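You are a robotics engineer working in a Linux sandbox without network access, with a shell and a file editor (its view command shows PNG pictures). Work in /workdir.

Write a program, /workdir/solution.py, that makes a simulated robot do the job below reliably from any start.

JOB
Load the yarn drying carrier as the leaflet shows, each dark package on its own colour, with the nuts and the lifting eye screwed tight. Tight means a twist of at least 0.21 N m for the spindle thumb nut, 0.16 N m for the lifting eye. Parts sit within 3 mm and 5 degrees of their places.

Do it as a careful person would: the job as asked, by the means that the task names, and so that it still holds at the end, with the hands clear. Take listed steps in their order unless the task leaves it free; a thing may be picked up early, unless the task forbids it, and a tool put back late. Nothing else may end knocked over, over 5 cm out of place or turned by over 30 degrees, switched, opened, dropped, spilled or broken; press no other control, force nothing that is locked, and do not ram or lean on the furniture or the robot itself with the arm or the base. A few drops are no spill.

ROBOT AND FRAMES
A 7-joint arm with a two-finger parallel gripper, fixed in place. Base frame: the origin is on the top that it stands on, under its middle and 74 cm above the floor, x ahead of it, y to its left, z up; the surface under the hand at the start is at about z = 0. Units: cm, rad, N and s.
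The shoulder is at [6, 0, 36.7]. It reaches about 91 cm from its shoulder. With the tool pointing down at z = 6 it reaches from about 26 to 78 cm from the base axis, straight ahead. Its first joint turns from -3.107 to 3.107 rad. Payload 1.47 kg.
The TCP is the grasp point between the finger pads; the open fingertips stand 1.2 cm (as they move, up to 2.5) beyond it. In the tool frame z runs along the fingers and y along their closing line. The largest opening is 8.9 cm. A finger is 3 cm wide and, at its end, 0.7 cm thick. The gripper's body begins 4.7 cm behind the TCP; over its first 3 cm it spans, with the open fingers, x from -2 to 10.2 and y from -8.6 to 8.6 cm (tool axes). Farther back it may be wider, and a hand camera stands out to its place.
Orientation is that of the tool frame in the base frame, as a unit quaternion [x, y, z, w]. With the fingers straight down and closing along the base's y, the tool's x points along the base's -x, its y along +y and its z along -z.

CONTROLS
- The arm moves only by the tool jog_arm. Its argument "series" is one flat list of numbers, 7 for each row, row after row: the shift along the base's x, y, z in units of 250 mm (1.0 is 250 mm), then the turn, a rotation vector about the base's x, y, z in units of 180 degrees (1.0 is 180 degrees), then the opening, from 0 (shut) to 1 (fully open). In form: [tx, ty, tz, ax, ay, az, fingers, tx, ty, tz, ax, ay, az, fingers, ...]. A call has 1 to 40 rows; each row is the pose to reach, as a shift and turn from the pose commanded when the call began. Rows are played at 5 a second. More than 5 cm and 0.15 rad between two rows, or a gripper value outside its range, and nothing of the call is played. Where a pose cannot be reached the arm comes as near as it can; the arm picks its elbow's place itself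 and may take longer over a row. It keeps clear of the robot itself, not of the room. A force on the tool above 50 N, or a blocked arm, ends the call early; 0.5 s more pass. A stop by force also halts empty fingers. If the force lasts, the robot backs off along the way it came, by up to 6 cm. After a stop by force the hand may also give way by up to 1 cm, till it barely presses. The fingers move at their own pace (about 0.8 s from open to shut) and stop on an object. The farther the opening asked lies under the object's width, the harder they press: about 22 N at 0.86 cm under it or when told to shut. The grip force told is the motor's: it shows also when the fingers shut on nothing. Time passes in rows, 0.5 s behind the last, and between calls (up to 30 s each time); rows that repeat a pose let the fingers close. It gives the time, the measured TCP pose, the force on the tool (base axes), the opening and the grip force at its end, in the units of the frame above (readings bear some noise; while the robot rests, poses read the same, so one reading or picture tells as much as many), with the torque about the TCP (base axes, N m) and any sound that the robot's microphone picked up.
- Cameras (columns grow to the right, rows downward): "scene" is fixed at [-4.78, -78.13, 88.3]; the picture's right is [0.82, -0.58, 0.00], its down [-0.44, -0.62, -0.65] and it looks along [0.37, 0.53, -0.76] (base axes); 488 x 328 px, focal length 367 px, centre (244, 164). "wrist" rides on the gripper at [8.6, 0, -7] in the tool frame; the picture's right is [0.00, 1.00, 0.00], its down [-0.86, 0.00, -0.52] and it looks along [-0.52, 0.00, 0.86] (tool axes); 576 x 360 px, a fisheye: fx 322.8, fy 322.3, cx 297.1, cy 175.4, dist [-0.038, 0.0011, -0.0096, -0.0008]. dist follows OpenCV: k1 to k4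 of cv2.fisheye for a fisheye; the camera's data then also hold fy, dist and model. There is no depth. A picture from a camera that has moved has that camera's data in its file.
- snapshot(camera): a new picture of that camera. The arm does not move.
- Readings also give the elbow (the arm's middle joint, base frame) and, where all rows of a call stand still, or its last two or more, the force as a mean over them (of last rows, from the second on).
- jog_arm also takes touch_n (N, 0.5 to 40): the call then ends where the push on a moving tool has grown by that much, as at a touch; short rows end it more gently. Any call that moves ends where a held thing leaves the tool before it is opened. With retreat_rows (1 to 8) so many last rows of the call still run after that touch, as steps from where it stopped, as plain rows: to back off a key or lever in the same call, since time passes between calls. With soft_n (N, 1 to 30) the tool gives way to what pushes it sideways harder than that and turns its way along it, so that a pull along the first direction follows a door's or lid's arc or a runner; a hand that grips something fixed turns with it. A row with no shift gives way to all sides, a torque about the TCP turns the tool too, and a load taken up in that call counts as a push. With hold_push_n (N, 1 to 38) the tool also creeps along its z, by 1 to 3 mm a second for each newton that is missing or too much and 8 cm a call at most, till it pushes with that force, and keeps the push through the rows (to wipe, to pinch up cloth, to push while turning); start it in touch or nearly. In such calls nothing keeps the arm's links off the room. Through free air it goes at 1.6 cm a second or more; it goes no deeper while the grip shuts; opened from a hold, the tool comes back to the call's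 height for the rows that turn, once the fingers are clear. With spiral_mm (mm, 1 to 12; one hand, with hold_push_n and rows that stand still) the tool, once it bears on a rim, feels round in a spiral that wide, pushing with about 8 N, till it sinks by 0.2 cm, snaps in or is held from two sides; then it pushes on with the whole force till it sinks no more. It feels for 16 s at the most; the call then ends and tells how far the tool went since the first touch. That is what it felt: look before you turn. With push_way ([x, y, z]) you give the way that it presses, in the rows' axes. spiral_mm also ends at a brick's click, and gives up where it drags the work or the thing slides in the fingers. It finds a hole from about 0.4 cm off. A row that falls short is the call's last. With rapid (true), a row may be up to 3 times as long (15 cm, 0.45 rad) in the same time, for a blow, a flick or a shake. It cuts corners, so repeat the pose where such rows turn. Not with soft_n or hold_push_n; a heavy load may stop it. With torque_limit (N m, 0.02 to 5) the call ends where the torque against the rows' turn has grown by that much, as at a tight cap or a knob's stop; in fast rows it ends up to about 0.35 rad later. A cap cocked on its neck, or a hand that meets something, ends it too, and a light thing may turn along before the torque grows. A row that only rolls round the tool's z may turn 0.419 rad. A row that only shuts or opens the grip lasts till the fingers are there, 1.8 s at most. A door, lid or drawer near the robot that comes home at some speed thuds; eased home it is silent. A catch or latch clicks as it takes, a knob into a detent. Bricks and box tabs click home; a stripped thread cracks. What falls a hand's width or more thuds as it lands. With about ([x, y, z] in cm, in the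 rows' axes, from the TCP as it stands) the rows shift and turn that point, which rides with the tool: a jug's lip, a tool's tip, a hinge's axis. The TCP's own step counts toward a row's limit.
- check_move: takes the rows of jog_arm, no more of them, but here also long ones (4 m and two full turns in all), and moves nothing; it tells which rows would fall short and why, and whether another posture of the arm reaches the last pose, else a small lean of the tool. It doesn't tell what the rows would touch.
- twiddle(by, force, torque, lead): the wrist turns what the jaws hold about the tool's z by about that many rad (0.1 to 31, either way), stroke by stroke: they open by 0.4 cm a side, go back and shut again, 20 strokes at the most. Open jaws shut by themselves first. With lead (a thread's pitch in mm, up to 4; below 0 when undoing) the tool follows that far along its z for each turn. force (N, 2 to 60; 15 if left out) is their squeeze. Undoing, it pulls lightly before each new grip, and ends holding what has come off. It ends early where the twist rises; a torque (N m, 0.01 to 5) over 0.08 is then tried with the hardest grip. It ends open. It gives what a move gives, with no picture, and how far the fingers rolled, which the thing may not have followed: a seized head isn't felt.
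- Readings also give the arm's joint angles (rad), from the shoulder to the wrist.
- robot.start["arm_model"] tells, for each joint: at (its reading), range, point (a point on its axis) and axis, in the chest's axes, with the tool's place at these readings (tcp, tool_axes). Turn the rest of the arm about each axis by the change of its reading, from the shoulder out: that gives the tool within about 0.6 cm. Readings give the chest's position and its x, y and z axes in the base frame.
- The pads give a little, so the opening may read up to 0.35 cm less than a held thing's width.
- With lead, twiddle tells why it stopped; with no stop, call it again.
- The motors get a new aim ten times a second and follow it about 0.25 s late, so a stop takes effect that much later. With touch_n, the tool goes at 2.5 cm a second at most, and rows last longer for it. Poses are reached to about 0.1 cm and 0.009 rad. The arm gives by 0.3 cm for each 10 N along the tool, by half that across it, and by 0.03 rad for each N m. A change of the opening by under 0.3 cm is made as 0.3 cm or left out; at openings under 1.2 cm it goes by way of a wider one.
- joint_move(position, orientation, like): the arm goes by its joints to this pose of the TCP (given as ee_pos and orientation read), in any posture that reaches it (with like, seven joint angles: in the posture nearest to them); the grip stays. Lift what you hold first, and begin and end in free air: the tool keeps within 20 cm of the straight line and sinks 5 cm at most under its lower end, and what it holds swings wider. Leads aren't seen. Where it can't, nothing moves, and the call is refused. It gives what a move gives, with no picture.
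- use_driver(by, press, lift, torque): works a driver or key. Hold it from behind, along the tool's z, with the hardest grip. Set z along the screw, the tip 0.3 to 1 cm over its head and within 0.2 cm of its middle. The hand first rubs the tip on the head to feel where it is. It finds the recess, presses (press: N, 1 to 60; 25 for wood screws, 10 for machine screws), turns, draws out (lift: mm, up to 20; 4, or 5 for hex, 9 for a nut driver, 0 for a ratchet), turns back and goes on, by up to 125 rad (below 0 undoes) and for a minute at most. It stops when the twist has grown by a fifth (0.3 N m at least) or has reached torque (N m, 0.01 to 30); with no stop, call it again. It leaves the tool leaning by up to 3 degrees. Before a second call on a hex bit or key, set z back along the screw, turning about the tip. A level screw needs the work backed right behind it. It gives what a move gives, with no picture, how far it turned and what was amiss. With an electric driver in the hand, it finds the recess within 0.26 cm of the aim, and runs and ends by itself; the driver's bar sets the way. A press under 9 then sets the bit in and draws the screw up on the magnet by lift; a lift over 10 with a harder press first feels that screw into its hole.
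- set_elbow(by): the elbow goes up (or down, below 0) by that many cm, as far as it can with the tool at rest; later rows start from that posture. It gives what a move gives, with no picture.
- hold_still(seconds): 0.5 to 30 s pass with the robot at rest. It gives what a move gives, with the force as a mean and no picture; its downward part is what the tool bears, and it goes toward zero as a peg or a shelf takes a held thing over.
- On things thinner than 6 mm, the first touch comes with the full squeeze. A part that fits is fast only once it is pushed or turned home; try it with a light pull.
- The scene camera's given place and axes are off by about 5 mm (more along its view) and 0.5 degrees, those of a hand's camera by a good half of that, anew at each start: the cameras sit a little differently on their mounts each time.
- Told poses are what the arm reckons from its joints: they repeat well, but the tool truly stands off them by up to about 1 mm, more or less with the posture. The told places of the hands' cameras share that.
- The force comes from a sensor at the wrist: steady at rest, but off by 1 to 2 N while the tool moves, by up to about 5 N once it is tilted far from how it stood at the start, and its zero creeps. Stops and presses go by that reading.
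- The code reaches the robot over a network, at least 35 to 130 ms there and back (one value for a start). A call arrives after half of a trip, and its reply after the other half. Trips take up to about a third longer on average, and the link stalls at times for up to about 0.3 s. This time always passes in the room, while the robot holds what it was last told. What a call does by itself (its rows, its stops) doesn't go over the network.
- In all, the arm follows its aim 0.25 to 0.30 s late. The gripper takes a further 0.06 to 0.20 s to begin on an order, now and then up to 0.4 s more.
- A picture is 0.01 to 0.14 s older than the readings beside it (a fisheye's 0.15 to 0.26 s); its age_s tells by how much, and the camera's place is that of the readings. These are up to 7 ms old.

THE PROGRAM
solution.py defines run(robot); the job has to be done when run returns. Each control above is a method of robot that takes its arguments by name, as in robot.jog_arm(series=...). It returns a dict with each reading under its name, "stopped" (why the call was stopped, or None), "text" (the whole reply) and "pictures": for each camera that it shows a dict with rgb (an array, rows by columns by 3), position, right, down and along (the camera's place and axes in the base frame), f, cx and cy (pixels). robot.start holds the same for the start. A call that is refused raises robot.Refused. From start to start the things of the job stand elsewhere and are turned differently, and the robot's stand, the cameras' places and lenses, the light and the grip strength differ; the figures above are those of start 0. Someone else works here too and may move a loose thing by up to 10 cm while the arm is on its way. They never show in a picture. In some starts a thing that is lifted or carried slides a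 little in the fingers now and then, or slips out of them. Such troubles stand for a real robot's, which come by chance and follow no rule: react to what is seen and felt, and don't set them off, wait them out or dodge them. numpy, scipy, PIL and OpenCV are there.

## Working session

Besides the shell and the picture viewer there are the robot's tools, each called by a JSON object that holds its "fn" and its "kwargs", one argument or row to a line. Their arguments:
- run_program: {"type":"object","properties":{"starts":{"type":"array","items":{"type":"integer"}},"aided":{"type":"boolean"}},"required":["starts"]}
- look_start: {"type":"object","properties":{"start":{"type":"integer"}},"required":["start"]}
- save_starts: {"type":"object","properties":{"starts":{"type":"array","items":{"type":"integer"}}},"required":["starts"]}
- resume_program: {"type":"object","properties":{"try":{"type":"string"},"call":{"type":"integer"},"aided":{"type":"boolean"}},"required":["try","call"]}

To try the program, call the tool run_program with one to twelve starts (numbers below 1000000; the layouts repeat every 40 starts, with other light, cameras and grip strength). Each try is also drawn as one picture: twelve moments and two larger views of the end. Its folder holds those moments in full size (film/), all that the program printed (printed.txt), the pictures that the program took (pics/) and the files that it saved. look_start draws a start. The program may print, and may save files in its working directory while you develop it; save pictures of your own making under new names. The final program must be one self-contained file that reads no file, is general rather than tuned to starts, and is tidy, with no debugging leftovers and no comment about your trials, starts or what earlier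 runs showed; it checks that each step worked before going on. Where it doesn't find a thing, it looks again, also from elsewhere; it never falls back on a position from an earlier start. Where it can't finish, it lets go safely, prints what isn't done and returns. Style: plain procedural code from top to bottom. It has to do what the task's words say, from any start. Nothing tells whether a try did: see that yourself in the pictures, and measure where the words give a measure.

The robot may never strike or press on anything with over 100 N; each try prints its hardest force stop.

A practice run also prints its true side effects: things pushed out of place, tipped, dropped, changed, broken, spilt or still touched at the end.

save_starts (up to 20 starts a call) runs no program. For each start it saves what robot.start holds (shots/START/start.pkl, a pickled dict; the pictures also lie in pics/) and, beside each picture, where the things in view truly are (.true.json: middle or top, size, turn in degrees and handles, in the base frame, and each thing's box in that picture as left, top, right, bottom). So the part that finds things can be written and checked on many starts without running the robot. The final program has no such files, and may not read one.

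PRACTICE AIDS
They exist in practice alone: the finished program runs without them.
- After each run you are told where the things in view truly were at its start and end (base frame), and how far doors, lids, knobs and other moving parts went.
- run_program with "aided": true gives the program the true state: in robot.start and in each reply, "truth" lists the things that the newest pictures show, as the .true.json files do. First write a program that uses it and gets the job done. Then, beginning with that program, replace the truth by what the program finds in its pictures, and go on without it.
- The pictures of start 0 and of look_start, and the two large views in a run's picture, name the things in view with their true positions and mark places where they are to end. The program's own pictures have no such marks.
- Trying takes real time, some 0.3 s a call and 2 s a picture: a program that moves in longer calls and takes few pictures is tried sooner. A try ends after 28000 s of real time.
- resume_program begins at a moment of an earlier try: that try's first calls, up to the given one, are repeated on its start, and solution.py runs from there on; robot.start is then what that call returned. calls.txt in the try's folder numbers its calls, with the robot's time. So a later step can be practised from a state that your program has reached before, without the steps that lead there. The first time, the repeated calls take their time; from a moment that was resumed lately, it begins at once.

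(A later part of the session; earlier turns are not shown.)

```bash
cd /workdir; ls; ls dev runs; cat build.sh; wc -l dev/k*.py
```

```text
__pycache__
build.sh
dev
pics
runs
shots
solution.py
start0
dev:
base.py
cam.py
ck.py
dbg.py
e1.py
e2.py
e3.py
e4.py
e5.py
e6.py
e7.py
e8.py
feas.py
held.pkl
held2.pkl
ik.py
k0.py
k1.py
k2.py
k2b.py
k3.py
k4.py
k5.py
k6.py
kin.py
mont.py
old
ov.py
t1.py
t10.py
t11.py
t12.py
t13.py
t14.py
t15.py
t16.py
t17.py
t18.py
t19.py
t2.py
t20.py
t21.py
t22.py
t3.py
t4.py
t5.py
t6.py
t7.py
t8.py
t9.py
truth.py
vt.py

runs:
002_start1
004_start0
005_start24
006_start33
007_start33
008_start33
009_start0
009_start13
009_start24
010_start33
011_start33
012_start33
013_start0
013_start12
013_start15
013_start23
013_start7
013_start9
014_start1
014_start10
014_start11
014_start14
014_start2
014_start23
014_start3
014_start4
014_start6
014_start7
014_start8
014_start9
015_start11
015_start2
015_start4
016_start10
016_start2
016_start4
016_start8
017_start10
017_start11
017_start14
017_start2
018_start0
018_start10
018_start12
018_start15
018_start3
018_start41
018_start48
018_start54
019_start15
019_start3
019_start48
020_start0
020_start1
020_start10
020_start11
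020_start14
020_start2
020_start23
020_start3
020_start4
020_start6
020_start7
020_start8
021_start0
021_start1
021_start10
021_start11
021_start2
021_start3
021_start8
022_start0
022_start1
022_start12
022_start13
022_start16
022_start17
022_start18
022_start20
022_start21
022_start22
022_start26
022_start48
023_start0
023_start12
023_start16
023_start32
023_start6
023_start9
024_start0
024_start13
024_start16
024_start18
024_start21
024_start28
024_start32
024_start6
025_start6
026_start6
027_start6
028_start6
029_start6
030_start19
030_start23
030_start25
030_start36
030_start7
030_start9
#!/bin/sh
cd /workdir/dev; cat k0.py k1.py k2.py k2b.py k3.py k4.py k5.py k6.py "$@" > ../solution.py; python3 -m py_compile ../solution.py && wc -l ../solution.py
    9 dev/k0.py
  236 dev/k1.py
  289 dev/k2.py
  124 dev/k2b.py
  106 dev/k3.py
  240 dev/k4.py
  377 dev/k5.py
  183 dev/k6.py
   19 dev/kin.py
 1583 total
```

```bash
cd /workdir; cat dev/k3.py dev/k4.py
```

```text
# ---------------------------------------------------------------- moving

NOW = {}  # the latest readings, the opening last asked for, and the correction of the hand camera


def note(reply):
    NOW.update(place=np.array(reply["ee_pos"]), turn=Rotation.from_quat(reply["orientation"]).as_matrix(),
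               q=np.array(reply["joint angles"]), width=reply["width"], force=np.array(reply["wrist_force"]))
    return reply


def rows_through(stops, width, stride):
    """Rows that lead from the present pose through the stops, each a place and the tool's axes."""
    rows, place, turn = [], NOW["place"], NOW["turn"]
    for next_place, next_turn in stops:
        swing = Rotation.from_matrix(next_turn @ turn.T).as_rotvec()
        count = int(max(length(next_place - place) / stride, length(swing) / 0.13)) + 1
        for s in np.arange(1, count + 1) / count:
            turned = Rotation.from_rotvec(s * swing) * Rotation.from_matrix(turn @ NOW["turn"].T)
            rows += [*(place + s * (next_place - place) - NOW["place"]) / 25, *turned.as_rotvec() / np.pi, width / 8.9]
        place, turn = next_place, next_turn
    return [float(x) for x in rows]


def in_reach(robot, stops):
    return "fall short" not in robot.check_move(series=rows_through(stops, NOW["opening"], 4.0))["text"]


def jog(robot, stops, width=None, stride=4.0, **options):
    """Move through the stops; tells whether the last one was reached without a stop."""
    NOW["opening"] = NOW["opening"] if width is None else min(width, 8.9)
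    reply = note(robot.jog_arm(series=rows_through(stops, NOW["opening"], stride), **options))
    return not reply["stopped"] and length(NOW["place"] - stops[-1][0]) < 0.5


def set_fingers(robot, width):
    NOW["opening"] = min(width, 8.9)
    note(robot.jog_arm(series=[0.0] * 6 + [float(NOW["opening"] / 8.9)]))


def line_costs(starts, goals, posts, load):
    """The worst cost on straight joint-space lines; a tool that sinks or swings wide is ruled out too."""
    s = np.linspace(0, 1, 17)[1:-1, None, None]
    q = starts + s * (goals - starts)
    a, b, tcp = frames(starts)[2], frames(goals)[2], frames(q)[2]
    astray = (tcp[..., 2] < np.minimum(a[:, 2], b[:, 2]) - 4) | (length(tcp - a - s * (b - a)) > 19)
    return (strain(q.reshape(-1, 7), NOW["width"], posts, load).reshape(astray.shape) + 100 * astray).max(0)


def swing_to(robot, q, splits=2):
    """Go to a posture by the joints; a move that is refused is tried in halves."""
    _, _, place, turn = frames(q)
    try:
        reply = note(robot.joint_move(position=place.tolist(), like=q.tolist(),
                                      orientation=Rotation.from_matrix(turn).as_quat().tolist()))
    except robot.Refused:
        return splits > 0 and swing_to(robot, (NOW["q"] + q) / 2, splits - 1) and swing_to(robot, q, splits - 1)
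    return not reply["stopped"] and length(NOW["place"] - place) < 1.0


def carry_to(robot, q, posts, load):
    """Go to a posture; a load is taken along the tool's way at an even pace where jogging can follow that way."""
    _, _, places, turns = frames(np.linspace(NOW["q"], q, int(abs(q - NOW["q"]).max() / 0.1) + 2)[1:])
    if len(load) and sweep(NOW["q"][None], places[:, None], turns[:, None], NOW["width"], posts, load)[1][0] < 100:
        stops = list(zip(places, turns))
        if all(jog(robot, stops[i:i + 8], stride=4.5) for i in range(0, len(stops), 8)) and abs(NOW["q"] - q).max() < 0.15:
            return True
    return swing_to(robot, q)


def travel(robot, goal, posts, load=()):
    """Go by the joints to a posture at travelling height, straight or by way of a posture in between."""
    if line_costs(NOW["q"][None], goal[None], posts, load)[0] < 100 and carry_to(robot, goal, posts, load):
        return True
    spread = np.random.default_rng(0).normal(size=(150, 7)) * [0.5, 0.35, 0.5, 0.4, 0.5, 0.4, 0.5]
    vias = (NOW["q"] + goal) / 2 + [0, 0, 0, -0.3, 0, 0, 0] + spread
    low = min(NOW["place"][2], frames(goal)[2][2])
    vias = vias[(strain(vias, NOW["width"], posts, load) < 1) & (frames(vias)[2][:, 2] > low)]
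    if not len(vias):
        return False
    here, there = np.tile(NOW["q"], (len(vias), 1)), np.tile(goal, (len(vias), 1))
    cost = line_costs(here, vias, posts, load) + line_costs(vias, there, posts, load)
    cost += abs(vias - here).max(1) + abs(vias - there).max(1)
    return any(carry_to(robot, vias[i], posts, load) and carry_to(robot, goal, posts, load) for i in np.argsort(cost)[:3] if cost[i] < 100)


def snap(robot):
    """A picture from the hand at rest, with the balls that hide things in it."""
    note(robot.hold_still(seconds=0.5))
    pic = robot.snapshot(camera="wrist")["pictures"]["wrist"]
    pic = dict(pic, **{key: np.array(pic[key], float) for key in ("position", "right", "down", "along")})
    return dict(pic, hiders=placed(finger_balls(NOW["width"]) + [0, 0, 0, 0.2], NOW["place"], NOW["turn"]))


def view(robot, target, side, posts):
    """Bring the hand camera high over a spot of the table, looking straight down; side picks the way round."""
    out = np.subtract(target[:2], SHOULDER[:2])
    yaws = np.arctan2(out[1], out[0]) + side * np.array([1.2, 1.5, 0.9, 2.0, 0.4])
    turns = pointing_down(yaws, 0.545)
    spots = [*(SHOULDER[:2] + unit(out) * np.clip(length(out), 30, 62)), 45] - rz(yaws) @ [6, 0, 0]
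    q, index = postures(spots - turns @ [8.6, 0, -7], turns, 0.1)
    if not len(q):
        return False
    cost = strain(q, NOW["width"], posts) + 0.5 * index + 0.2 * abs(q - NOW["q"]).max(1) + 0.5 * abs(q[:, 2])
    return any(travel(robot, q[i], posts) for i in np.argsort(cost)[:12:4] if cost[i] < 100)


# ---------------------------------------------------------------- what is on the table

# The leaflet's steps in their order: the spindle (3 is the centre stud), and the part's kind and name.
STEPS = [(index, kind, names[index] if names else kind)
         for kind, names in (("package", DARK), ("spacer", ()), ("package", PALE), ("plate", ()), ("nut", ()))
         for index in range(3)] + [(3, "eye", "eye")]
SPINDLES, TIPS = np.vstack([around(np.zeros(3), 6.5, 3), np.zeros(3)]), (18.3, 18.3, 18.3, 4.4)
YAWS = np.arange(24) * np.pi / 12
PARTS = []  # the loose parts: kind, name, the place of the foot, axes, and the pictures that show them best
SURVEY = []  # the latest pictures of the whole table
SPOTS = []  # free places to put something down
CARRIER = {}  # its place and axes
STACKS = ([], [], [], [])  # the kinds of the parts on each spindle, from below


def spindle(index, z=0.0):
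    return CARRIER["place"] + CARRIER["turn"] @ SPINDLES[index] + z * UP


def stack_top(kinds):
    return SEAT_Z + sum(SHAPES[kind]["height"] for kind in kinds)


def middle(part):
    return part["place"] + SHAPES[part["kind"]]["middle"] * part["turn"][:, 2]


def standing(part):
    return part["turn"][2, 2] > (0.5 if part["kind"] == "eye" else 0.94)


def balls_of(part):
    if part["kind"] == "eye":
        balls = [[*p, 0.6] for p in 1.61 * RING[::3]] + [[0, 0, z, 1.0] for z in np.linspace(-16.75, -2.75, 8)]
        return placed(np.array(balls), middle(part), part["turn"])
    return np.array([[*middle(part), SHAPES[part["kind"]]["radius"]]])


def posts_of(part):
    if part["kind"] == "eye":
        return [[x, y, r + 0.4, z + r] for x, y, z, r in balls_of(part)]
    shape, upright = SHAPES[part["kind"]], abs(part["turn"][2, 2])
    lean, (x, y, z) = np.sqrt(max(1 - upright ** 2, 0)), middle(part)
    return [[x, y, np.hypot(shape["radius"], lean * shape["height"] / 2), z + upright * shape["height"] / 2 + lean * shape["radius"]]]


def obstacles(but_part=None, but_spindle=None):
    """All that stands on the table, as upright posts."""
    posts = [[*SHOULDER[:2], 1, 1]] + [post for part in PARTS if part is not but_part for post in posts_of(part)]
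    if CARRIER:
        posts.append([*CARRIER["place"][:2], 10.5, SEAT_Z])
        for i in set(range(3)) - {but_spindle}:
            posts += [[*spindle(i)[:2], 2.85, stack_top(STACKS[i][:4])], [*spindle(i)[:2], 1.55 if "nut" in STACKS[i] else 0.75, TIPS[i] + 0.4]]
        if STACKS[3] and but_spindle != 3:
            posts.append([*spindle(3)[:2], 2.1, stack_top(STACKS[3]) + 0.6])
    return np.array(posts)


def stack_balls():
    return [[*spindle(i, z), 2.7] for i in range(3) if STACKS[i] for z in np.arange(4.5, stack_top(STACKS[i][:4]) - 1.4, 1.35)]


def spindle_edges(index):
    """The edges at the top of a spindle and of what is on it, about the spindle's axis."""
    kinds = STACKS[index]
    edges = [shifted(SHAPES[kinds[-1]]["edges"], stack_top(kinds[:-1]) * UP) if kinds else rim(2.0, DISC_Z)]
    if len(kinds) < 3:
        edges.append(flanks(0.75, stack_top(kinds) + 1, 16.0, 12))
    edges.append(flanks(0.4, 17.3, 18.1, 4) if len(kinds) < 5 else shifted(SHAPES["plate"]["edges"], stack_top(kinds[:3]) * UP)[:40])
    return np.concatenate(edges)


def fit_carrier(pics, place, turn, swing=0.1, wide=()):
    edges = [rim(10.5, DISC_Z, -1, count=60)]
    edges += [shifted(np.concatenate([rim(3.4, DISC_Z, count=60), spindle_edges(i)]), SPINDLES[i]) for i in range(3)]
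    return fit(pics, np.concatenate(edges), place, turn, [1, 1, 0, 0, 0, swing], (*wide, 5, 3, 2, 1.2))


def table_grid(z):
    return np.stack([*np.meshgrid(TICKS, TICKS), np.full(ROOM.shape, z)], -1)


def well_seen(pic, grid):
    cells = length(grid - camera(pic)[0]) < 56
    cells[cells] = in_sight(pic, grid[cells])
    return cells


def find_carrier(pics):
    """Look for three coloured rings that lie as the carrier's do; tells whether they were found."""
    grid, guesses = table_grid(DISC_Z), []
    hits, views = np.zeros((3,) + grid.shape[:2], np.float32), np.full(grid.shape[:2], 0.5, np.float32)
    for pic in pics:
        colours, seen = sample(pic, project(pic, grid)), well_seen(pic, grid)
        hits += [coloured(colours, name + " ring") & seen for name in DARK]
        views += seen
    reach = np.hypot(*np.meshgrid(*[np.arange(-10, 11) / 2] * 2))
    band, margin = (reach > 2.1) & (reach < 3.3), reach > 4.2
    rings = [cv2.filter2D(h / views, -1, band / band.sum() - margin / margin.sum() / 2) for h in hits]
    for yaw in np.arange(48) * np.pi / 24:
        steps = np.round(SPINDLES @ rz(yaw).T * 2).astype(int)
        score = np.min([np.roll(ring, (-dy, -dx), (0, 1)) for ring, (dx, dy, _) in zip(rings, steps)], 0)
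        guesses.append((score.max(), grid.reshape(-1, 3)[score.argmax()] * [1, 1, 0], rz(yaw)))
    fits = [fit_carrier(pics, place, turn) for _, place, turn in sorted(guesses, key=lambda g: -g[0])[:3]]
    place, turn, quality = max(fits, key=lambda f: f[2])
    if quality > 0.4:
        CARRIER.update(place=place, turn=turn)
    return quality > 0.4


def plain(pic, points):
    """Which of a table of points show bare table or tray."""
    colours = sample(pic, project(pic, points))
    return (busy(pic, points) < 0.3) & (coloured(colours, "tray") | coloured(colours, "table"))


def depth_in(cells):
    """How far inside a region each cell of the map lies."""
    return 0.5 * cv2.distanceTransform(cells.astype(np.uint8), cv2.DIST_L2, 5)


def wide_part(cells, radius):
    """What discs of that radius can cover of a region."""
    return depth_in(depth_in(cells) <= radius) <= radius


def bare_ground(pics):
    grid = table_grid(0.25)
    seen = [well_seen(pic, grid) for pic in pics]
    return sum(plain(pic, grid) & cells for pic, cells in zip(pics, seen)) > 0.6 * sum(seen) + 0.5


def map_ground(bare):
    """Note where things may stand that are no part of the job."""
    clear, grid = wide_part(bare, 3.0), table_grid(0.0)[..., :2]
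    for spot, radius in [(SHOULDER, 24), (CARRIER["place"], 15)] + [(ball, 9) for part in PARTS for ball in balls_of(part)]:
        clear |= length(grid - spot[:2]) < radius
    unknown = wide_part(~clear, 3.5)
    ROOM[:] = depth_in(~unknown) - depth_in(unknown)


def free_spots(bare):
    """Bare places within easy reach, clear of the carrier but not far from it, the best first."""
    grid, room, spots = table_grid(0.25), depth_in(bare), []
    apart, out = length(grid - CARRIER["place"]), length((grid - SHOULDER)[..., :2])
    merit = 20 + np.minimum(room, 5.5) + 0.1 * np.minimum(ROOM, 18) - 0.08 * abs(out - 46) - 0.12 * apart
    merit *= (room > 3.7) * (apart > 22) * (out > 28) * (out < 66)
    while len(spots) < 6 and merit.max() > 0:
        spots.append(grid.reshape(-1, 3)[merit.argmax()])
        merit[length(grid - spots[-1]) < 9] = 0
    return spots


def missing():
    """The names of the parts that are still to be loaded but have not been seen."""
    names = [name for _, _, name in STEPS[sum(map(len, STACKS)):]]
    for part in PARTS:
        if part["name"] in names:
            names.remove(part["name"])
    return names


def yellow_yarn():
    return [middle(part) for part in PARTS if part["name"] == "yellow"] + ([spindle(0, 13.5)] if len(STACKS[0]) > 2 else [])


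def list_parts(pics, groups):
    PARTS.clear()
    for group in groups:
        kind, name = group[0]["kind"], group[0]["name"]
        if kind != "seat" and name in missing() and sum(one["merit"] for one in group) > 0.17:
            place = locate(group)
            floor = 0.5 * (share(group[0]["pic"], around(place, SHAPES[kind]["radius"] + 1.2), "tray") > 0.4)
            if abs(place[2] - floor) < 0.9:
                place[2] = floor
            steepest = min(group, key=lambda one: length((camera(one["pic"])[0] - place)[:2]) - 20 * one["merit"])
            PARTS.append(dict(kind=kind, name=name, place=place, turn=np.eye(3), pics=[steepest["pic"]]))
    eye = eye_in(pics, yellow_yarn())
    if eye:
        PARTS.append(eye)


def list_tumbled(kind, name):
    """Search the survey for a round part that does not stand upright, and list it."""
    taken = np.array([spindle(index) for index in range(3)] + [middle(part) for part in PARTS])
    if kind in BANDS:
        PARTS.extend(tumbled_in([masked(pic, stack_balls()) for pic in SURVEY], kind, name, taken)[:1])


def ring_of_views(radius, first, last, count):
    """Spots round the robot, out with the hand one way round and back with it the other way."""
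    angles = np.linspace(first, last, count)
    return [(SHOULDER + rz(a) @ [radius, 0, 0], side) for side, some in ((-1, angles[::2]), (1, angles[::-2])) for a in some]


def pictures_from(robot, views):
    return [snap(robot) for target, side in views if view(robot, target, side, obstacles())]


def survey(robot):
    """Look the table over from above and list what is on it; looks from more places as long as something is missing."""
    pics, found, carrier_seen = [], [], False
    for views in (ring_of_views(45, -1.4, 1.2, 8), None, ring_of_views(62, -1.5, 1.4, 8), ring_of_views(30, -1.8, 1.8, 6)):
        if views is None:
            heaps = [[middle(p) for p in PARTS if (p["kind"] in ("package", "eye")) == large] for large in (False, True)]
            views = [(np.mean(heap, 0), side) for heap in heaps if heap for side in (1, -1)]
        elif carrier_seen and not missing():
            break
        fresh = pictures_from(robot, views)
        if not fresh:
            continue
        if not pics and not any(STACKS):
            CAMERA["white"] = table_colour(fresh)
        pics += fresh
        carrier_seen = carrier_seen or (any(STACKS) and find_carrier(pics))
        found += [one for pic in fresh for kind in SHAPES if kind != "eye"
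                  for one in sightings(masked(pic, stack_balls()), kind, DISC_Z if kind == "seat" else 0.4)]
        if not any(STACKS):
            calibrate(grouped(found))
            carrier_seen = find_carrier(pics)
        list_parts(pics, grouped(found))
    if carrier_seen:
        SURVEY[:], bare = pics, bare_ground(pics)
        map_ground(bare)
        SPOTS[:] = free_spots(bare)
    return carrier_seen


def inspect_eye(robot, eye):
    """Look at the eye from four sides and place it anew; tells whether it is still about."""
    centre = middle(eye) if standing(eye) else eye["place"] + 7 * eye["turn"][:, 2]
    offsets = around(np.zeros(3), 9 if standing(eye) else 13, 4) @ rz(heading(eye["turn"][:, 2])).T
    pics = pictures_from(robot, [(centre + offset, side) for offset, side in zip(offsets, (1, 1, -1, -1))])
    seen = eye_in(pics, yellow_yarn())
    if seen:
        eye.update(seen)
        SPOTS[:] = (free_spots(bare_ground(pics))[:3] + SPOTS)[:6]
    return seen is not None
```

```bash
cd /workdir; cat dev/k5.py
```

```text
# ---------------------------------------------------------------- taking and putting down

HELD = {}  # the part in the fingers, with its place and axes in the tool frame
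LEANS = np.array([0, 0.2, -0.2, 0.4, -0.4, 0.6, -0.6, 0.8, -0.8])
LOW_LEANS = (-0.65, 0.95)  # how far the hand can lean when it is down on the table
CLEAR = 1.3  # how much wider than a part the fingers open
LOWEST = 14.0  # the TCP's least height over a spindle, whose tip would meet the palm


def load_balls():
    return balls_of(HELD) if HELD else ()


def held_pose():
    return NOW["place"] + NOW["turn"] @ HELD["place"], NOW["turn"] @ HELD["turn"]


def still_holding():
    return bool(HELD) and abs(NOW["width"] - HELD["width"]) < 0.4


def travel_height(part):
    return 44.0 if part.get("kind") == "eye" else 34.0


def rise(robot):
    """Go straight up out of the things on the table, and on to the nearest gate."""
    height = max(travel_height(HELD), NOW["place"][2])
    clear = np.array([*NOW["place"][:2], min(NOW["place"][2] + height - 26, height)])
    return jog(robot, [(clear, NOW["turn"]), (gate(clear, height), NOW["turn"])])


def go_to_gate(robot, ways, posts):
    """Travel to the gate of the first of the ways that the arm can follow to its end."""
    for way in ways[:1] + ways[4:40:8]:
        if travel(robot, way["high"], posts, load_balls()) and in_reach(robot, [(way[key], way["turn"]) for key in ("over", "place")]):
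            return way
        if HELD and not still_holding():
            break
    return None


def settle(robot, place, turn):
    """Move to a pose, and once more if the arm stops short of it."""
    reached = jog(robot, [(place, turn)], stride=2.0)
    if reached and length((NOW["place"] - place)[:2]) > 0.05:
        reached = jog(robot, [(place, turn)])
    return reached


def lower_to(robot, z, force, stride=0.4, **options):
    """Lower the TCP by touch; tells whether it got there. A stop is a touch only if the hand gets no farther from there."""
    turn = NOW["turn"]
    for _ in range(5):
        before = NOW["place"]
        if jog(robot, [(np.array([*before[:2], z]), turn)], stride=stride, touch_n=force, **options):
            return True
        if before[2] - NOW["place"][2] < 0.15 or (HELD and not still_holding()):
            break
    return False


def level(axis):
    """The least turn that takes the upright to an axis."""
    return Rotation.align_vectors([axis], [UP])[0].as_matrix()


def clutter(pic, points, turns, width):
    """For each grip, how much lies where the fingertips would come down beside a low part."""
    prints = np.array([[x, side * (width / 2 + y), 0] for x in np.linspace(-1.7, 1.7, 12) for y in np.linspace(0.45, 1.6, 6) for side in (1, -1)])
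    return busy(pic, points[:, None] + prints @ rz(heading(turns[:, :, 1]) + np.pi / 2).transpose(0, 2, 1)).mean(1)


def rod_grips(eye):
    """Grips on the lying eye's rod, slanted toward the ring, so that the hand is still above it once the eye is upright."""
    axis, heights, slants = eye["turn"][:, 2], [9.8, 8.5, 11, 7.2, 12.2, 6, 13.2], [0.35, 0.2, 0.5, 0, 0.65, 0.8]
    rank, side, order = (g.ravel() for g in np.meshgrid(range(len(heights)), [1, -1], range(len(slants))))
    slant, points = np.take(slants, order), eye["place"] + np.take(heights, rank)[:, None] * axis
    turns = rz(heading(axis)) @ ry(np.arccos(axis[2])) @ pointing_down((side + 1) * np.pi / 2, side * (slant - np.pi / 2))
    bite = (0.65 - 0.5 * np.sin(slant)) / np.cos(slant)
    places = points - np.einsum("nij,nj->ni", turns, np.stack([-side * np.minimum(2 * slant, 1), 0 * side, finger_reach(1.1) - bite], -1))
    hand = (places - eye["place"])[:, None] + HAND_BALLS[:, :3] @ turns.transpose(0, 2, 1)
    too_low = (hand @ axis - HAND_BALLS[:, 3]).min(1) < 1.5
    return places, turns, 0.3 * (rank + order) + 12 * clutter(eye["pics"][0], points, turns, 1.1) + 100 * too_low


def waist_grips(part):
    """Grips across a tumbled round part, slanted so that the hand can then turn it toward upright."""
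    shape, waist, axis = SHAPES[part["kind"]], WAIST[part["kind"]], part["turn"][:, 2]
    on_head = axis[2] < -0.94
    towards = YAWS[::2] if on_head else [0] if part["kind"] == "nut" else [0, np.pi]
    toward, side, slant, off = (g.ravel() for g in np.meshgrid(towards, [1, -1], np.arange(11) / 10, [-1.1, -0.55, 0, 0.55, 1.1]))
    turns = pointing_down(heading(axis) * (not on_head) + toward + np.pi * (side > 0), side * slant)
    lean = side * (slant - (np.pi if on_head else np.arccos(axis[2] * np.cos(toward))))
    height = shape["radius"] * length(axis[:2]) * (not on_head) + (shape["height"] - waist) * abs(axis[2])
    bite = np.clip((height + 0.1 - (1.5 - off) * np.sin(slant)) / np.cos(slant), -1, 0.6 * shape["radius"])
    inside = np.stack([-side * off, 0 * side, finger_reach(2 * shape["radius"]) - bite], -1)
    places = part["place"] + waist * axis - np.einsum("nij,nj->ni", turns, inside)
    costs = 12 * abs(lean - np.clip(lean, *LOW_LEANS)) + 2 * (slant ** 2 + np.clip(lean, *LOW_LEANS) ** 2) + abs(off)
    return places, turns, costs - costs.min() + 6 * np.maximum(0.8 - bite, 0) + 100 * (bite < 0.4)


def top_grips(part):
    """Grips from above on a part that stands."""
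    kind = part["kind"]
    if kind == "eye":
        yaw, lean = (g.ravel() for g in np.meshgrid(heading(part["turn"][:, 0]) + np.array([0, np.pi]), LEANS[:5]))
        turns = pointing_down(yaw, lean)
        return middle(part) - 1.2 * turns[:, :, 2], turns, 8 * abs(lean)
    yaw, lean = (g.ravel() for g in np.meshgrid(YAWS, LEANS))
    turns, height = part["turn"] @ pointing_down(yaw, lean), {"package": 4.3, "nut": 1.15}.get(kind, 0.6)
    bite = np.clip((height - 0.1 - 1.5 * abs(np.sin(lean))) / np.cos(lean), -0.2, 1.0)
    places = part["place"] + height * part["turn"][:, 2] - (finger_reach(grip_width(part)) - bite)[:, None] * turns[:, :, 2]
    costs = 6 * abs(lean) + 8 * abs(turns[:, 2, 1])
    if kind != "package" and part["pics"]:
        costs += 12 * clutter(part["pics"][0], np.tile(middle(part), (len(yaw), 1)), turns, grip_width(part))
    return places, turns, costs


def grip_width(part):
    return 1.1 if part["kind"] == "eye" else 2 * SHAPES[part["kind"]]["radius"]


def recheck(pic, part):
    """Fit a part anew to a fresh picture; tells whether it is still there."""
    shape, pic = SHAPES[part["kind"]], masked(pic, stack_balls())
    if part["kind"] == "eye":
        ring = middle(part) + 1.61 * RING @ part["turn"].T
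        return in_sight(pic, ring).mean() < 0.6 or share(pic, ring, "yellow") > 0.5
    if in_sight(pic, around(middle(part), shape["radius"])).mean() < 0.8:
        return True
    if not standing(part):
        axis = part["turn"][:, 2]
        seen = fit_tumbled([pic] + part["pics"][:2], part["kind"], part["name"], part["place"] + WAIST[part["kind"]] * axis, axis, 0.25, 0.1)
        part.update(place=middle(seen) - shape["middle"] * axis)
        return likeness([pic], part["kind"], part["name"], part["place"] + WAIST[part["kind"]] * axis[None], part["turn"][None])[0] > 0.25
    edges, lean = shifted(shape["edges"], -shape["middle"] * UP), 0.15 * (part["kind"] != "nut")
    fits = [fit([pic], edges, middle(part), part["turn"], [0.5, 0.5, 0.03, give, give, 0], (6, 3, 2, 1.2)) for give in (0, lean)]
    centre, turn, quality = fits[int(fits[1][2] > fits[0][2] + 0.12)]
    if quality < 0.42 or recognise(pic, part["kind"], centre + shape["middle"] * turn[:, 2]) != part["name"]:
        return False
    part.update(place=centre - shape["middle"] * turn[:, 2], turn=level(turn[:, 2]))
    return True


def reach_down(robot, goal, turn, width, slack):
    """Come down on a grip, the last bit by touch; tells whether the fingers got down to within slack of it.

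    A fingertip that lands on a low rim is drawn in past it."""
    if not (jog(robot, [(goal + 5.0 * UP, turn)], stride=2.5) and settle(robot, goal + 3.0 * UP, turn)):
        return False
    if lower_to(robot, goal[2], 5):
        return True
    if NOW["place"][2] > goal[2] + 1.2:
        return False
    jog(robot, [(NOW["place"] + 0.3 * UP, turn)])
    set_fingers(robot, width + 0.5)
    return lower_to(robot, goal[2], 5, 0.2) or (NOW["place"][2] < goal[2] + slack and jog(robot, [(NOW["place"] + 0.1 * UP, turn)]))


def shut_on(robot, part):
    """Shut the fingers; if they hold something of the part's width, it becomes the held one."""
    set_fingers(robot, 0.0)
    if abs(NOW["width"] + 0.15 - grip_width(part)) > 0.45:
        return False
    PARTS[:] = [other for other in PARTS if other is not part]
    centre, turn = NOW["turn"].T @ (middle(part) - NOW["place"]) * [1, 0, 1], NOW["turn"].T @ part["turn"]
    turn = Rotation.align_vectors([turn[:, 2] * [1, 0, 1]], [turn[:, 2]])[0].as_matrix() @ turn
    if part["kind"] in ("package", "spacer") and turn[2, 2] > 0:
        turn = turn @ ry(np.pi)
    HELD.update(part, width=NOW["width"], turn=turn, place=centre - SHAPES[part["kind"]]["middle"] * turn[:, 2])
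    return True


def take(robot, part):
    """Take a part and lift it; tells whether it is in the fingers. A grip that fails is shunned the next time."""
    is_eye, upright, width, shunned = part["kind"] == "eye", standing(part), grip_width(part), 0.0
    grips, opening = top_grips if upright else rod_grips if is_eye else waist_grips, width + CLEAR + 1.2 * (is_eye and upright)
    load = [[0, 0, z, 1.5] for z in range(4, 20, 3)] if is_eye and upright else [[0, 0, 2.6, width / 2]]
    for _ in range(3):
        places, turns, costs = grips(part)
        way = go_to_gate(robot, approaches(NOW["q"], places, turns, costs + shunned, opening, obstacles(but_part=part), load,
                                           rise=20 if is_eye and not upright else 8, inmost=22, height=travel_height(part)), obstacles())
        if way is None or not (jog(robot, [(way["over"], way["turn"])], opening) and recheck(snap(robot), part)):
            return False
        place, turn, _ = (some[way["index"]] for some in grips(part))
        if reach_down(robot, place, turn, width, 0.25 if part["kind"] in ("plate", "eye") else 0.6) and shut_on(robot, part):
            jog(robot, [(NOW["place"] + 3.0 * UP, turn)], stride=0.7)
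            return still_holding() and jog(robot, [(way[key], way["turn"]) for key in ("over", "gate")]) and still_holding()
        set_fingers(robot, opening)
        jog(robot, [(way[key], way["turn"]) for key in ("over", "gate")])
        shunned += 4 * (turns[:, :, 1] @ turn[:, 1]) ** 8 * (length(places - place) < (9 if upright and not is_eye else 1.6))
    return False


def holding_upright(spot):
    """The tool pose nearest to the present one that holds the part upright with its foot at a spot."""
    turn = level(held_pose()[1][:, 2]).T @ NOW["turn"]
    return spot - turn @ HELD["place"], turn


def put_down(robot):
    """Set the held part on a free spot, as upright as the hand can turn it, and draw back; tells whether it was let go there."""
    is_eye, spots = HELD["kind"] == "eye", list(SPOTS)
    opening, lean = HELD["width"] + CLEAR + 1.5 * is_eye, np.arctan2(HELD["turn"][0, 2], -HELD["turn"][2, 2])
    tilt = 0.0 if is_eye else lean - np.clip(lean, *LOW_LEANS)
    while spots and still_holding():
        turns, posts = np.tile(rz(YAWS) @ HELD["turn"].T @ ry(-tilt), (len(spots), 1, 1)), obstacles()
        places = np.repeat(spots, len(YAWS), 0) + grip_width(HELD) / 2 * abs(np.sin(tilt)) * UP - turns @ HELD["place"]
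        costs = 0.4 * np.repeat(range(len(spots)), len(YAWS))
        way = go_to_gate(robot, approaches(NOW["q"], places, turns, costs, opening, posts, load_balls(), height=travel_height(HELD)), posts)
        if way is None:
            return False
        spot, pic = spots.pop(way["index"] // len(YAWS)), masked(snap(robot), placed(load_balls(), NOW["place"], NOW["turn"]))
        area = np.array([around(spot, radius) for radius in (0.7, 1.4, 2.1, 2.8)])
        if (in_sight(pic, area) & ~plain(pic, area)).mean() > 0.15:
            continue
        if jog(robot, [(way["over"], way["turn"]), (way["place"] + 2.0 * UP, way["turn"])], stride=2.5):
            if not lower_to(robot, way["place"][2] - 1.2, 3, 0.2) and still_holding():
                place, turn = held_pose()
                PARTS.append(dict(kind=HELD["kind"], name=HELD["name"], place=place, turn=np.eye(3) if abs(tilt) < 0.5 else turn, pics=[]))
                SPOTS[:] = [other for other in SPOTS if other is not spot]
                HELD.clear()
                set_fingers(robot, opening)
                jog(robot, [(NOW["place"] - 7 * NOW["turn"][:, 2], NOW["turn"])], stride=2.0)
                jog(robot, [(np.array([*NOW["place"][:2], 34.0]), NOW["turn"])])
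                return True
        jog(robot, [(way[key], way["turn"]) for key in ("over", "gate")])
    return False


# ---------------------------------------------------------------- loading

def from_tool(pic):
    """The picture with its camera given in the tool frame. The fingers hide nothing that lies between them."""
    axes = {key: pic[key] @ NOW["turn"] for key in ("right", "down", "along")}
    return dict(pic, **axes, position=(pic["position"] - NOW["place"]) @ NOW["turn"], hiders=np.zeros((0, 4)))


def measure_eye(pics):
    """See how the eye hangs in the fingers now: its ring first, then its foot, which shows best over several pictures."""
    ring, _, quality = fit(pics[-1:], RING_EDGES, middle(HELD), HELD["turn"], [0, 0.1, 0.3, 0, 0, 0], (12, 8, 5, 3, 2))
    ahead, aside = (g.ravel() for g in np.meshgrid(np.arange(-0.3, 0.3, 0.004), np.arange(-0.04, 0.04, 0.004)))
    turns = Rotation.from_rotvec(np.stack([aside, ahead, 0 * ahead], -1)).as_matrix() @ HELD["turn"]
    score = np.mean([edge_share(pic, ROD_EDGES, ring, turns) for pic in pics[-3:]], 0) - 0.4 * np.minimum(np.hypot(ahead, aside), 0.1)
    HELD.update(place=ring - RING_Z * turns[score.argmax(), :, 2], turn=turns[score.argmax()])
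    return quality > 0.3


def measure_held(pic):
    """See how a round part sits in the fingers now."""
    shape, axis = SHAPES[HELD["kind"]], HELD["turn"][:, 2]
    angle, pivot = np.arctan2(axis[0], axis[2]), shape["height"] - (1.5 if HELD["kind"] == "package" else 0.6)
    grip, edges = HELD["place"] + pivot * axis, shifted(shape["edges"], -pivot * UP)
    windows, swings = (8, 5, 3, 1.5), (0,) if HELD["kind"] == "nut" else (0, 0.25, -0.25)
    kept = max((fit([pic], edges, grip + [off, 0, 0], ry(angle), [0.3, 0.2, 0, 0, 0, 0], windows) for off in (0, 0.4, -0.4)),
               key=lambda f: f[2] - 0.2 * abs(f[0][0] - grip[0]))
    moved = max((fit([pic], edges, grip + [0, 0, slid], ry(angle + swung), [0.03, 0.2, 0.3, 0, 0.4 * max(swings), 0], windows)
                 for slid in (0, 0.5, 1) for swung in swings), key=lambda f: f[2])
    place, turn, quality = moved if moved[2] > kept[2] + (0.1 if abs(kept[0][0] - grip[0]) < 0.3 else -0.1) else kept
    if quality > 0.35:
        HELD.update(place=place - pivot * turn[:, 2], turn=turn)
    return quality > 0.35


def aim(pic, index):
    """Fit the carrier to a picture, turned or moved far only if that fits much better, then the top of one spindle.

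    Gives that spindle's place, or None."""
    pic = masked(masked(pic, stack_balls()), placed(load_balls(), NOW["place"], NOW["turn"]) if HELD else ())
    fits = [fit_carrier([pic], CARRIER["place"], CARRIER["turn"], swing, wide) for wide in ((), (16, 9)) for swing in (0, 0.1)]
    place, turn, quality = fits[np.argmax([f[2] - doubt for f, doubt in zip(fits, (0, 0.1, 0.1, 0.2))])]
    if quality < 0.4:
        return None
    CARRIER.update(place=place, turn=turn)
    return place if index == 3 else fit([pic], spindle_edges(index), spindle(index), np.eye(3), [0.1, 0.1, 0, 0, 0, 0], (3, 2, 1.5))[0]


def hover(robot, index, foot, offset=0.0):
    """Bring the held part upright over a spindle's tip, by sight; tells whether it got there."""
    is_eye, turns, pics = index == 3, rz(YAWS) @ HELD["turn"].T, []
    behind_stack = 1 + np.cos(3 * (heading(turns[:, :, 0]) - heading(CARRIER["turn"][:, 0])))
    ways = approaches(NOW["q"], spindle(index, foot) - turns @ HELD["place"], turns, 3 * is_eye * behind_stack,
                      5.6 if is_eye else HELD["width"] + CLEAR, obstacles(but_spindle=index),
                      rise=TIPS[0] + 2 - foot, back=0 if is_eye else 3.5, height=travel_height(HELD))
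    way = go_to_gate(robot, ways, obstacles())
    if way is None or not jog(robot, [(way["over"], way["turn"])]):
        return False
    for _ in range(5):
        pic = snap(robot)
        pics.append(from_tool(pic))
        target = aim(pic, index) if still_holding() and (measure_eye(pics) if is_eye else measure_held(pics[-1])) else None
        if target is None:
            return False
        place, turn = held_pose()
        if turn[2, 2] > np.cos(0.05) and place[2] < TIPS[index] + 4:
            return settle(robot, *holding_upright(target + offset + (TIPS[index] + 0.7) * UP))
        jog(robot, [holding_upright(np.array([*(target if is_eye else place)[:2], max(TIPS[index] + 2.5, place[2] - 7)]))], stride=2.5)
    return False


def shows_on(pic, index, name, loose=0.0):
    """Whether a picture shows the newest part of a stack in its place, or up to a loose height above it."""
    kind, foot = STACKS[index][-1], spindle(index, stack_top(STACKS[index][:-1]) + loose / 2)
    if kind == "eye":
        turns = rz(YAWS[:12])
        turn = turns[edge_share(pic, SHAPES[kind]["edges"], foot, turns, 3.0).argmax()]
        place, _, quality = fit([pic], SHAPES[kind]["edges"], foot, turn, [0.3, 0.3, 0.3, 0, 0, 0.2], (8, 6, 4, 3, 2))
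        return quality > 0.35 and abs(place[2] - foot[2]) < 0.7
    if kind != "nut":
        pic = masked(pic, [[*spindle(index, z), 0.8] for z in np.arange(stack_top(STACKS[index]) + 1.5, TIPS[index], 0.8)])
    place, _, quality = fit([pic], SHAPES[kind]["edges"], foot, np.eye(3), [0.15, 0.15, 0.3, 0, 0, 0], (5, 3, 2, 1.5))
    return quality > 0.4 and abs(place[2] - foot[2]) < 0.45 + loose / 2 and recognise(pic, kind, place + SHAPES[kind]["height"] * UP) == name


def seen_from_above(robot, index, name, loose=0.0):
    """Look from two sides whether the newest part of a stack is in its place."""
    for side in (1, -1):
        if view(robot, spindle(index) + rz(heading(spindle(index) - SHOULDER)) @ [0, 5 * side, 0], side, obstacles()):
            pic = snap(robot)
            aim(pic, index)
            if shows_on(pic, index, name, loose):
                return True
    return False


def seated(robot, index, name):
    """Draw the hand up and look whether the newest part is in its place."""
    turn, up = NOW["turn"], np.array([*NOW["place"][:2], max(NOW["place"][2] + 5, 23)])
    jog(robot, [(up, turn), (up + UP - 3.5 * unit(turn[:, 0] * [1, 1, 0]), turn)])
    good = shows_on(snap(robot), index, name)
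    rise(robot)
    return good or seen_from_above(robot, index, name)


def come_over(robot, index, z, width, yaws=YAWS, rolling=0.0):
    """Bring the empty hand upright down on a spindle's axis by touch, in a posture that lets it roll that far.

    Tells whether it began to come down there."""
    places, posts = np.tile(spindle(index, z), (len(yaws), 1)), obstacles(but_spindle=index)
    ways = approaches(NOW["q"], places, pointing_down(yaws), 0 * yaws, width, posts, rise=max(24 - z, 5))
    if ways and rolling:
        room = sum(roll_room(np.array([way["q"] for way in ways]), sense, 0.16, 0.3) for sense in (1, -1))
        ways = [ways[i] for i in np.argsort([way["cost"] for way in ways] + 15 * np.maximum(rolling - room, 0))]
    way = go_to_gate(robot, ways, obstacles())
    if way is None or not (jog(robot, [(way["over"], way["turn"])], width) and settle(robot, way["over"] - UP, way["turn"])):
        return False
    lower_to(robot, z, 8)
    return True


def slip_on(robot, index):
    """Slide the held part down a spindle as far as the hand can follow, and let go; tells whether it is in its place."""
    kind, name = HELD["kind"], HELD["name"]
    foot = max(stack_top(STACKS[index]) + 0.15, LOWEST + HELD["place"] @ HELD["turn"][:, 2])
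    for offset in [0.0, *around(np.zeros(3), 0.3, 4)]:
        if not hover(robot, index, foot, offset):
            return False
        above, goal = NOW["place"][2], max(NOW["place"][2] + foot - held_pose()[0][2], LOWEST)
        if lower_to(robot, goal, 14, soft_n=1.5) or NOW["place"][2] < goal + 0.5 or not still_holding():
            break
        jog(robot, [(np.array([*NOW["place"][:2], above + 1]), NOW["turn"])], stride=0.6, soft_n=1.5)
        rise(robot)
    else:
        return False
    set_fingers(robot, HELD["width"] + CLEAR)
    HELD.clear()
    STACKS[index].append(kind)
    if seated(robot, index, name):
        return True
    pressed = come_over(robot, index, max(stack_top(STACKS[index]) + finger_reach(2.2) + 0.2, LOWEST), 2.2)
    if pressed and seated(robot, index, name):
        return True
    STACKS[index].pop()
    return False
```

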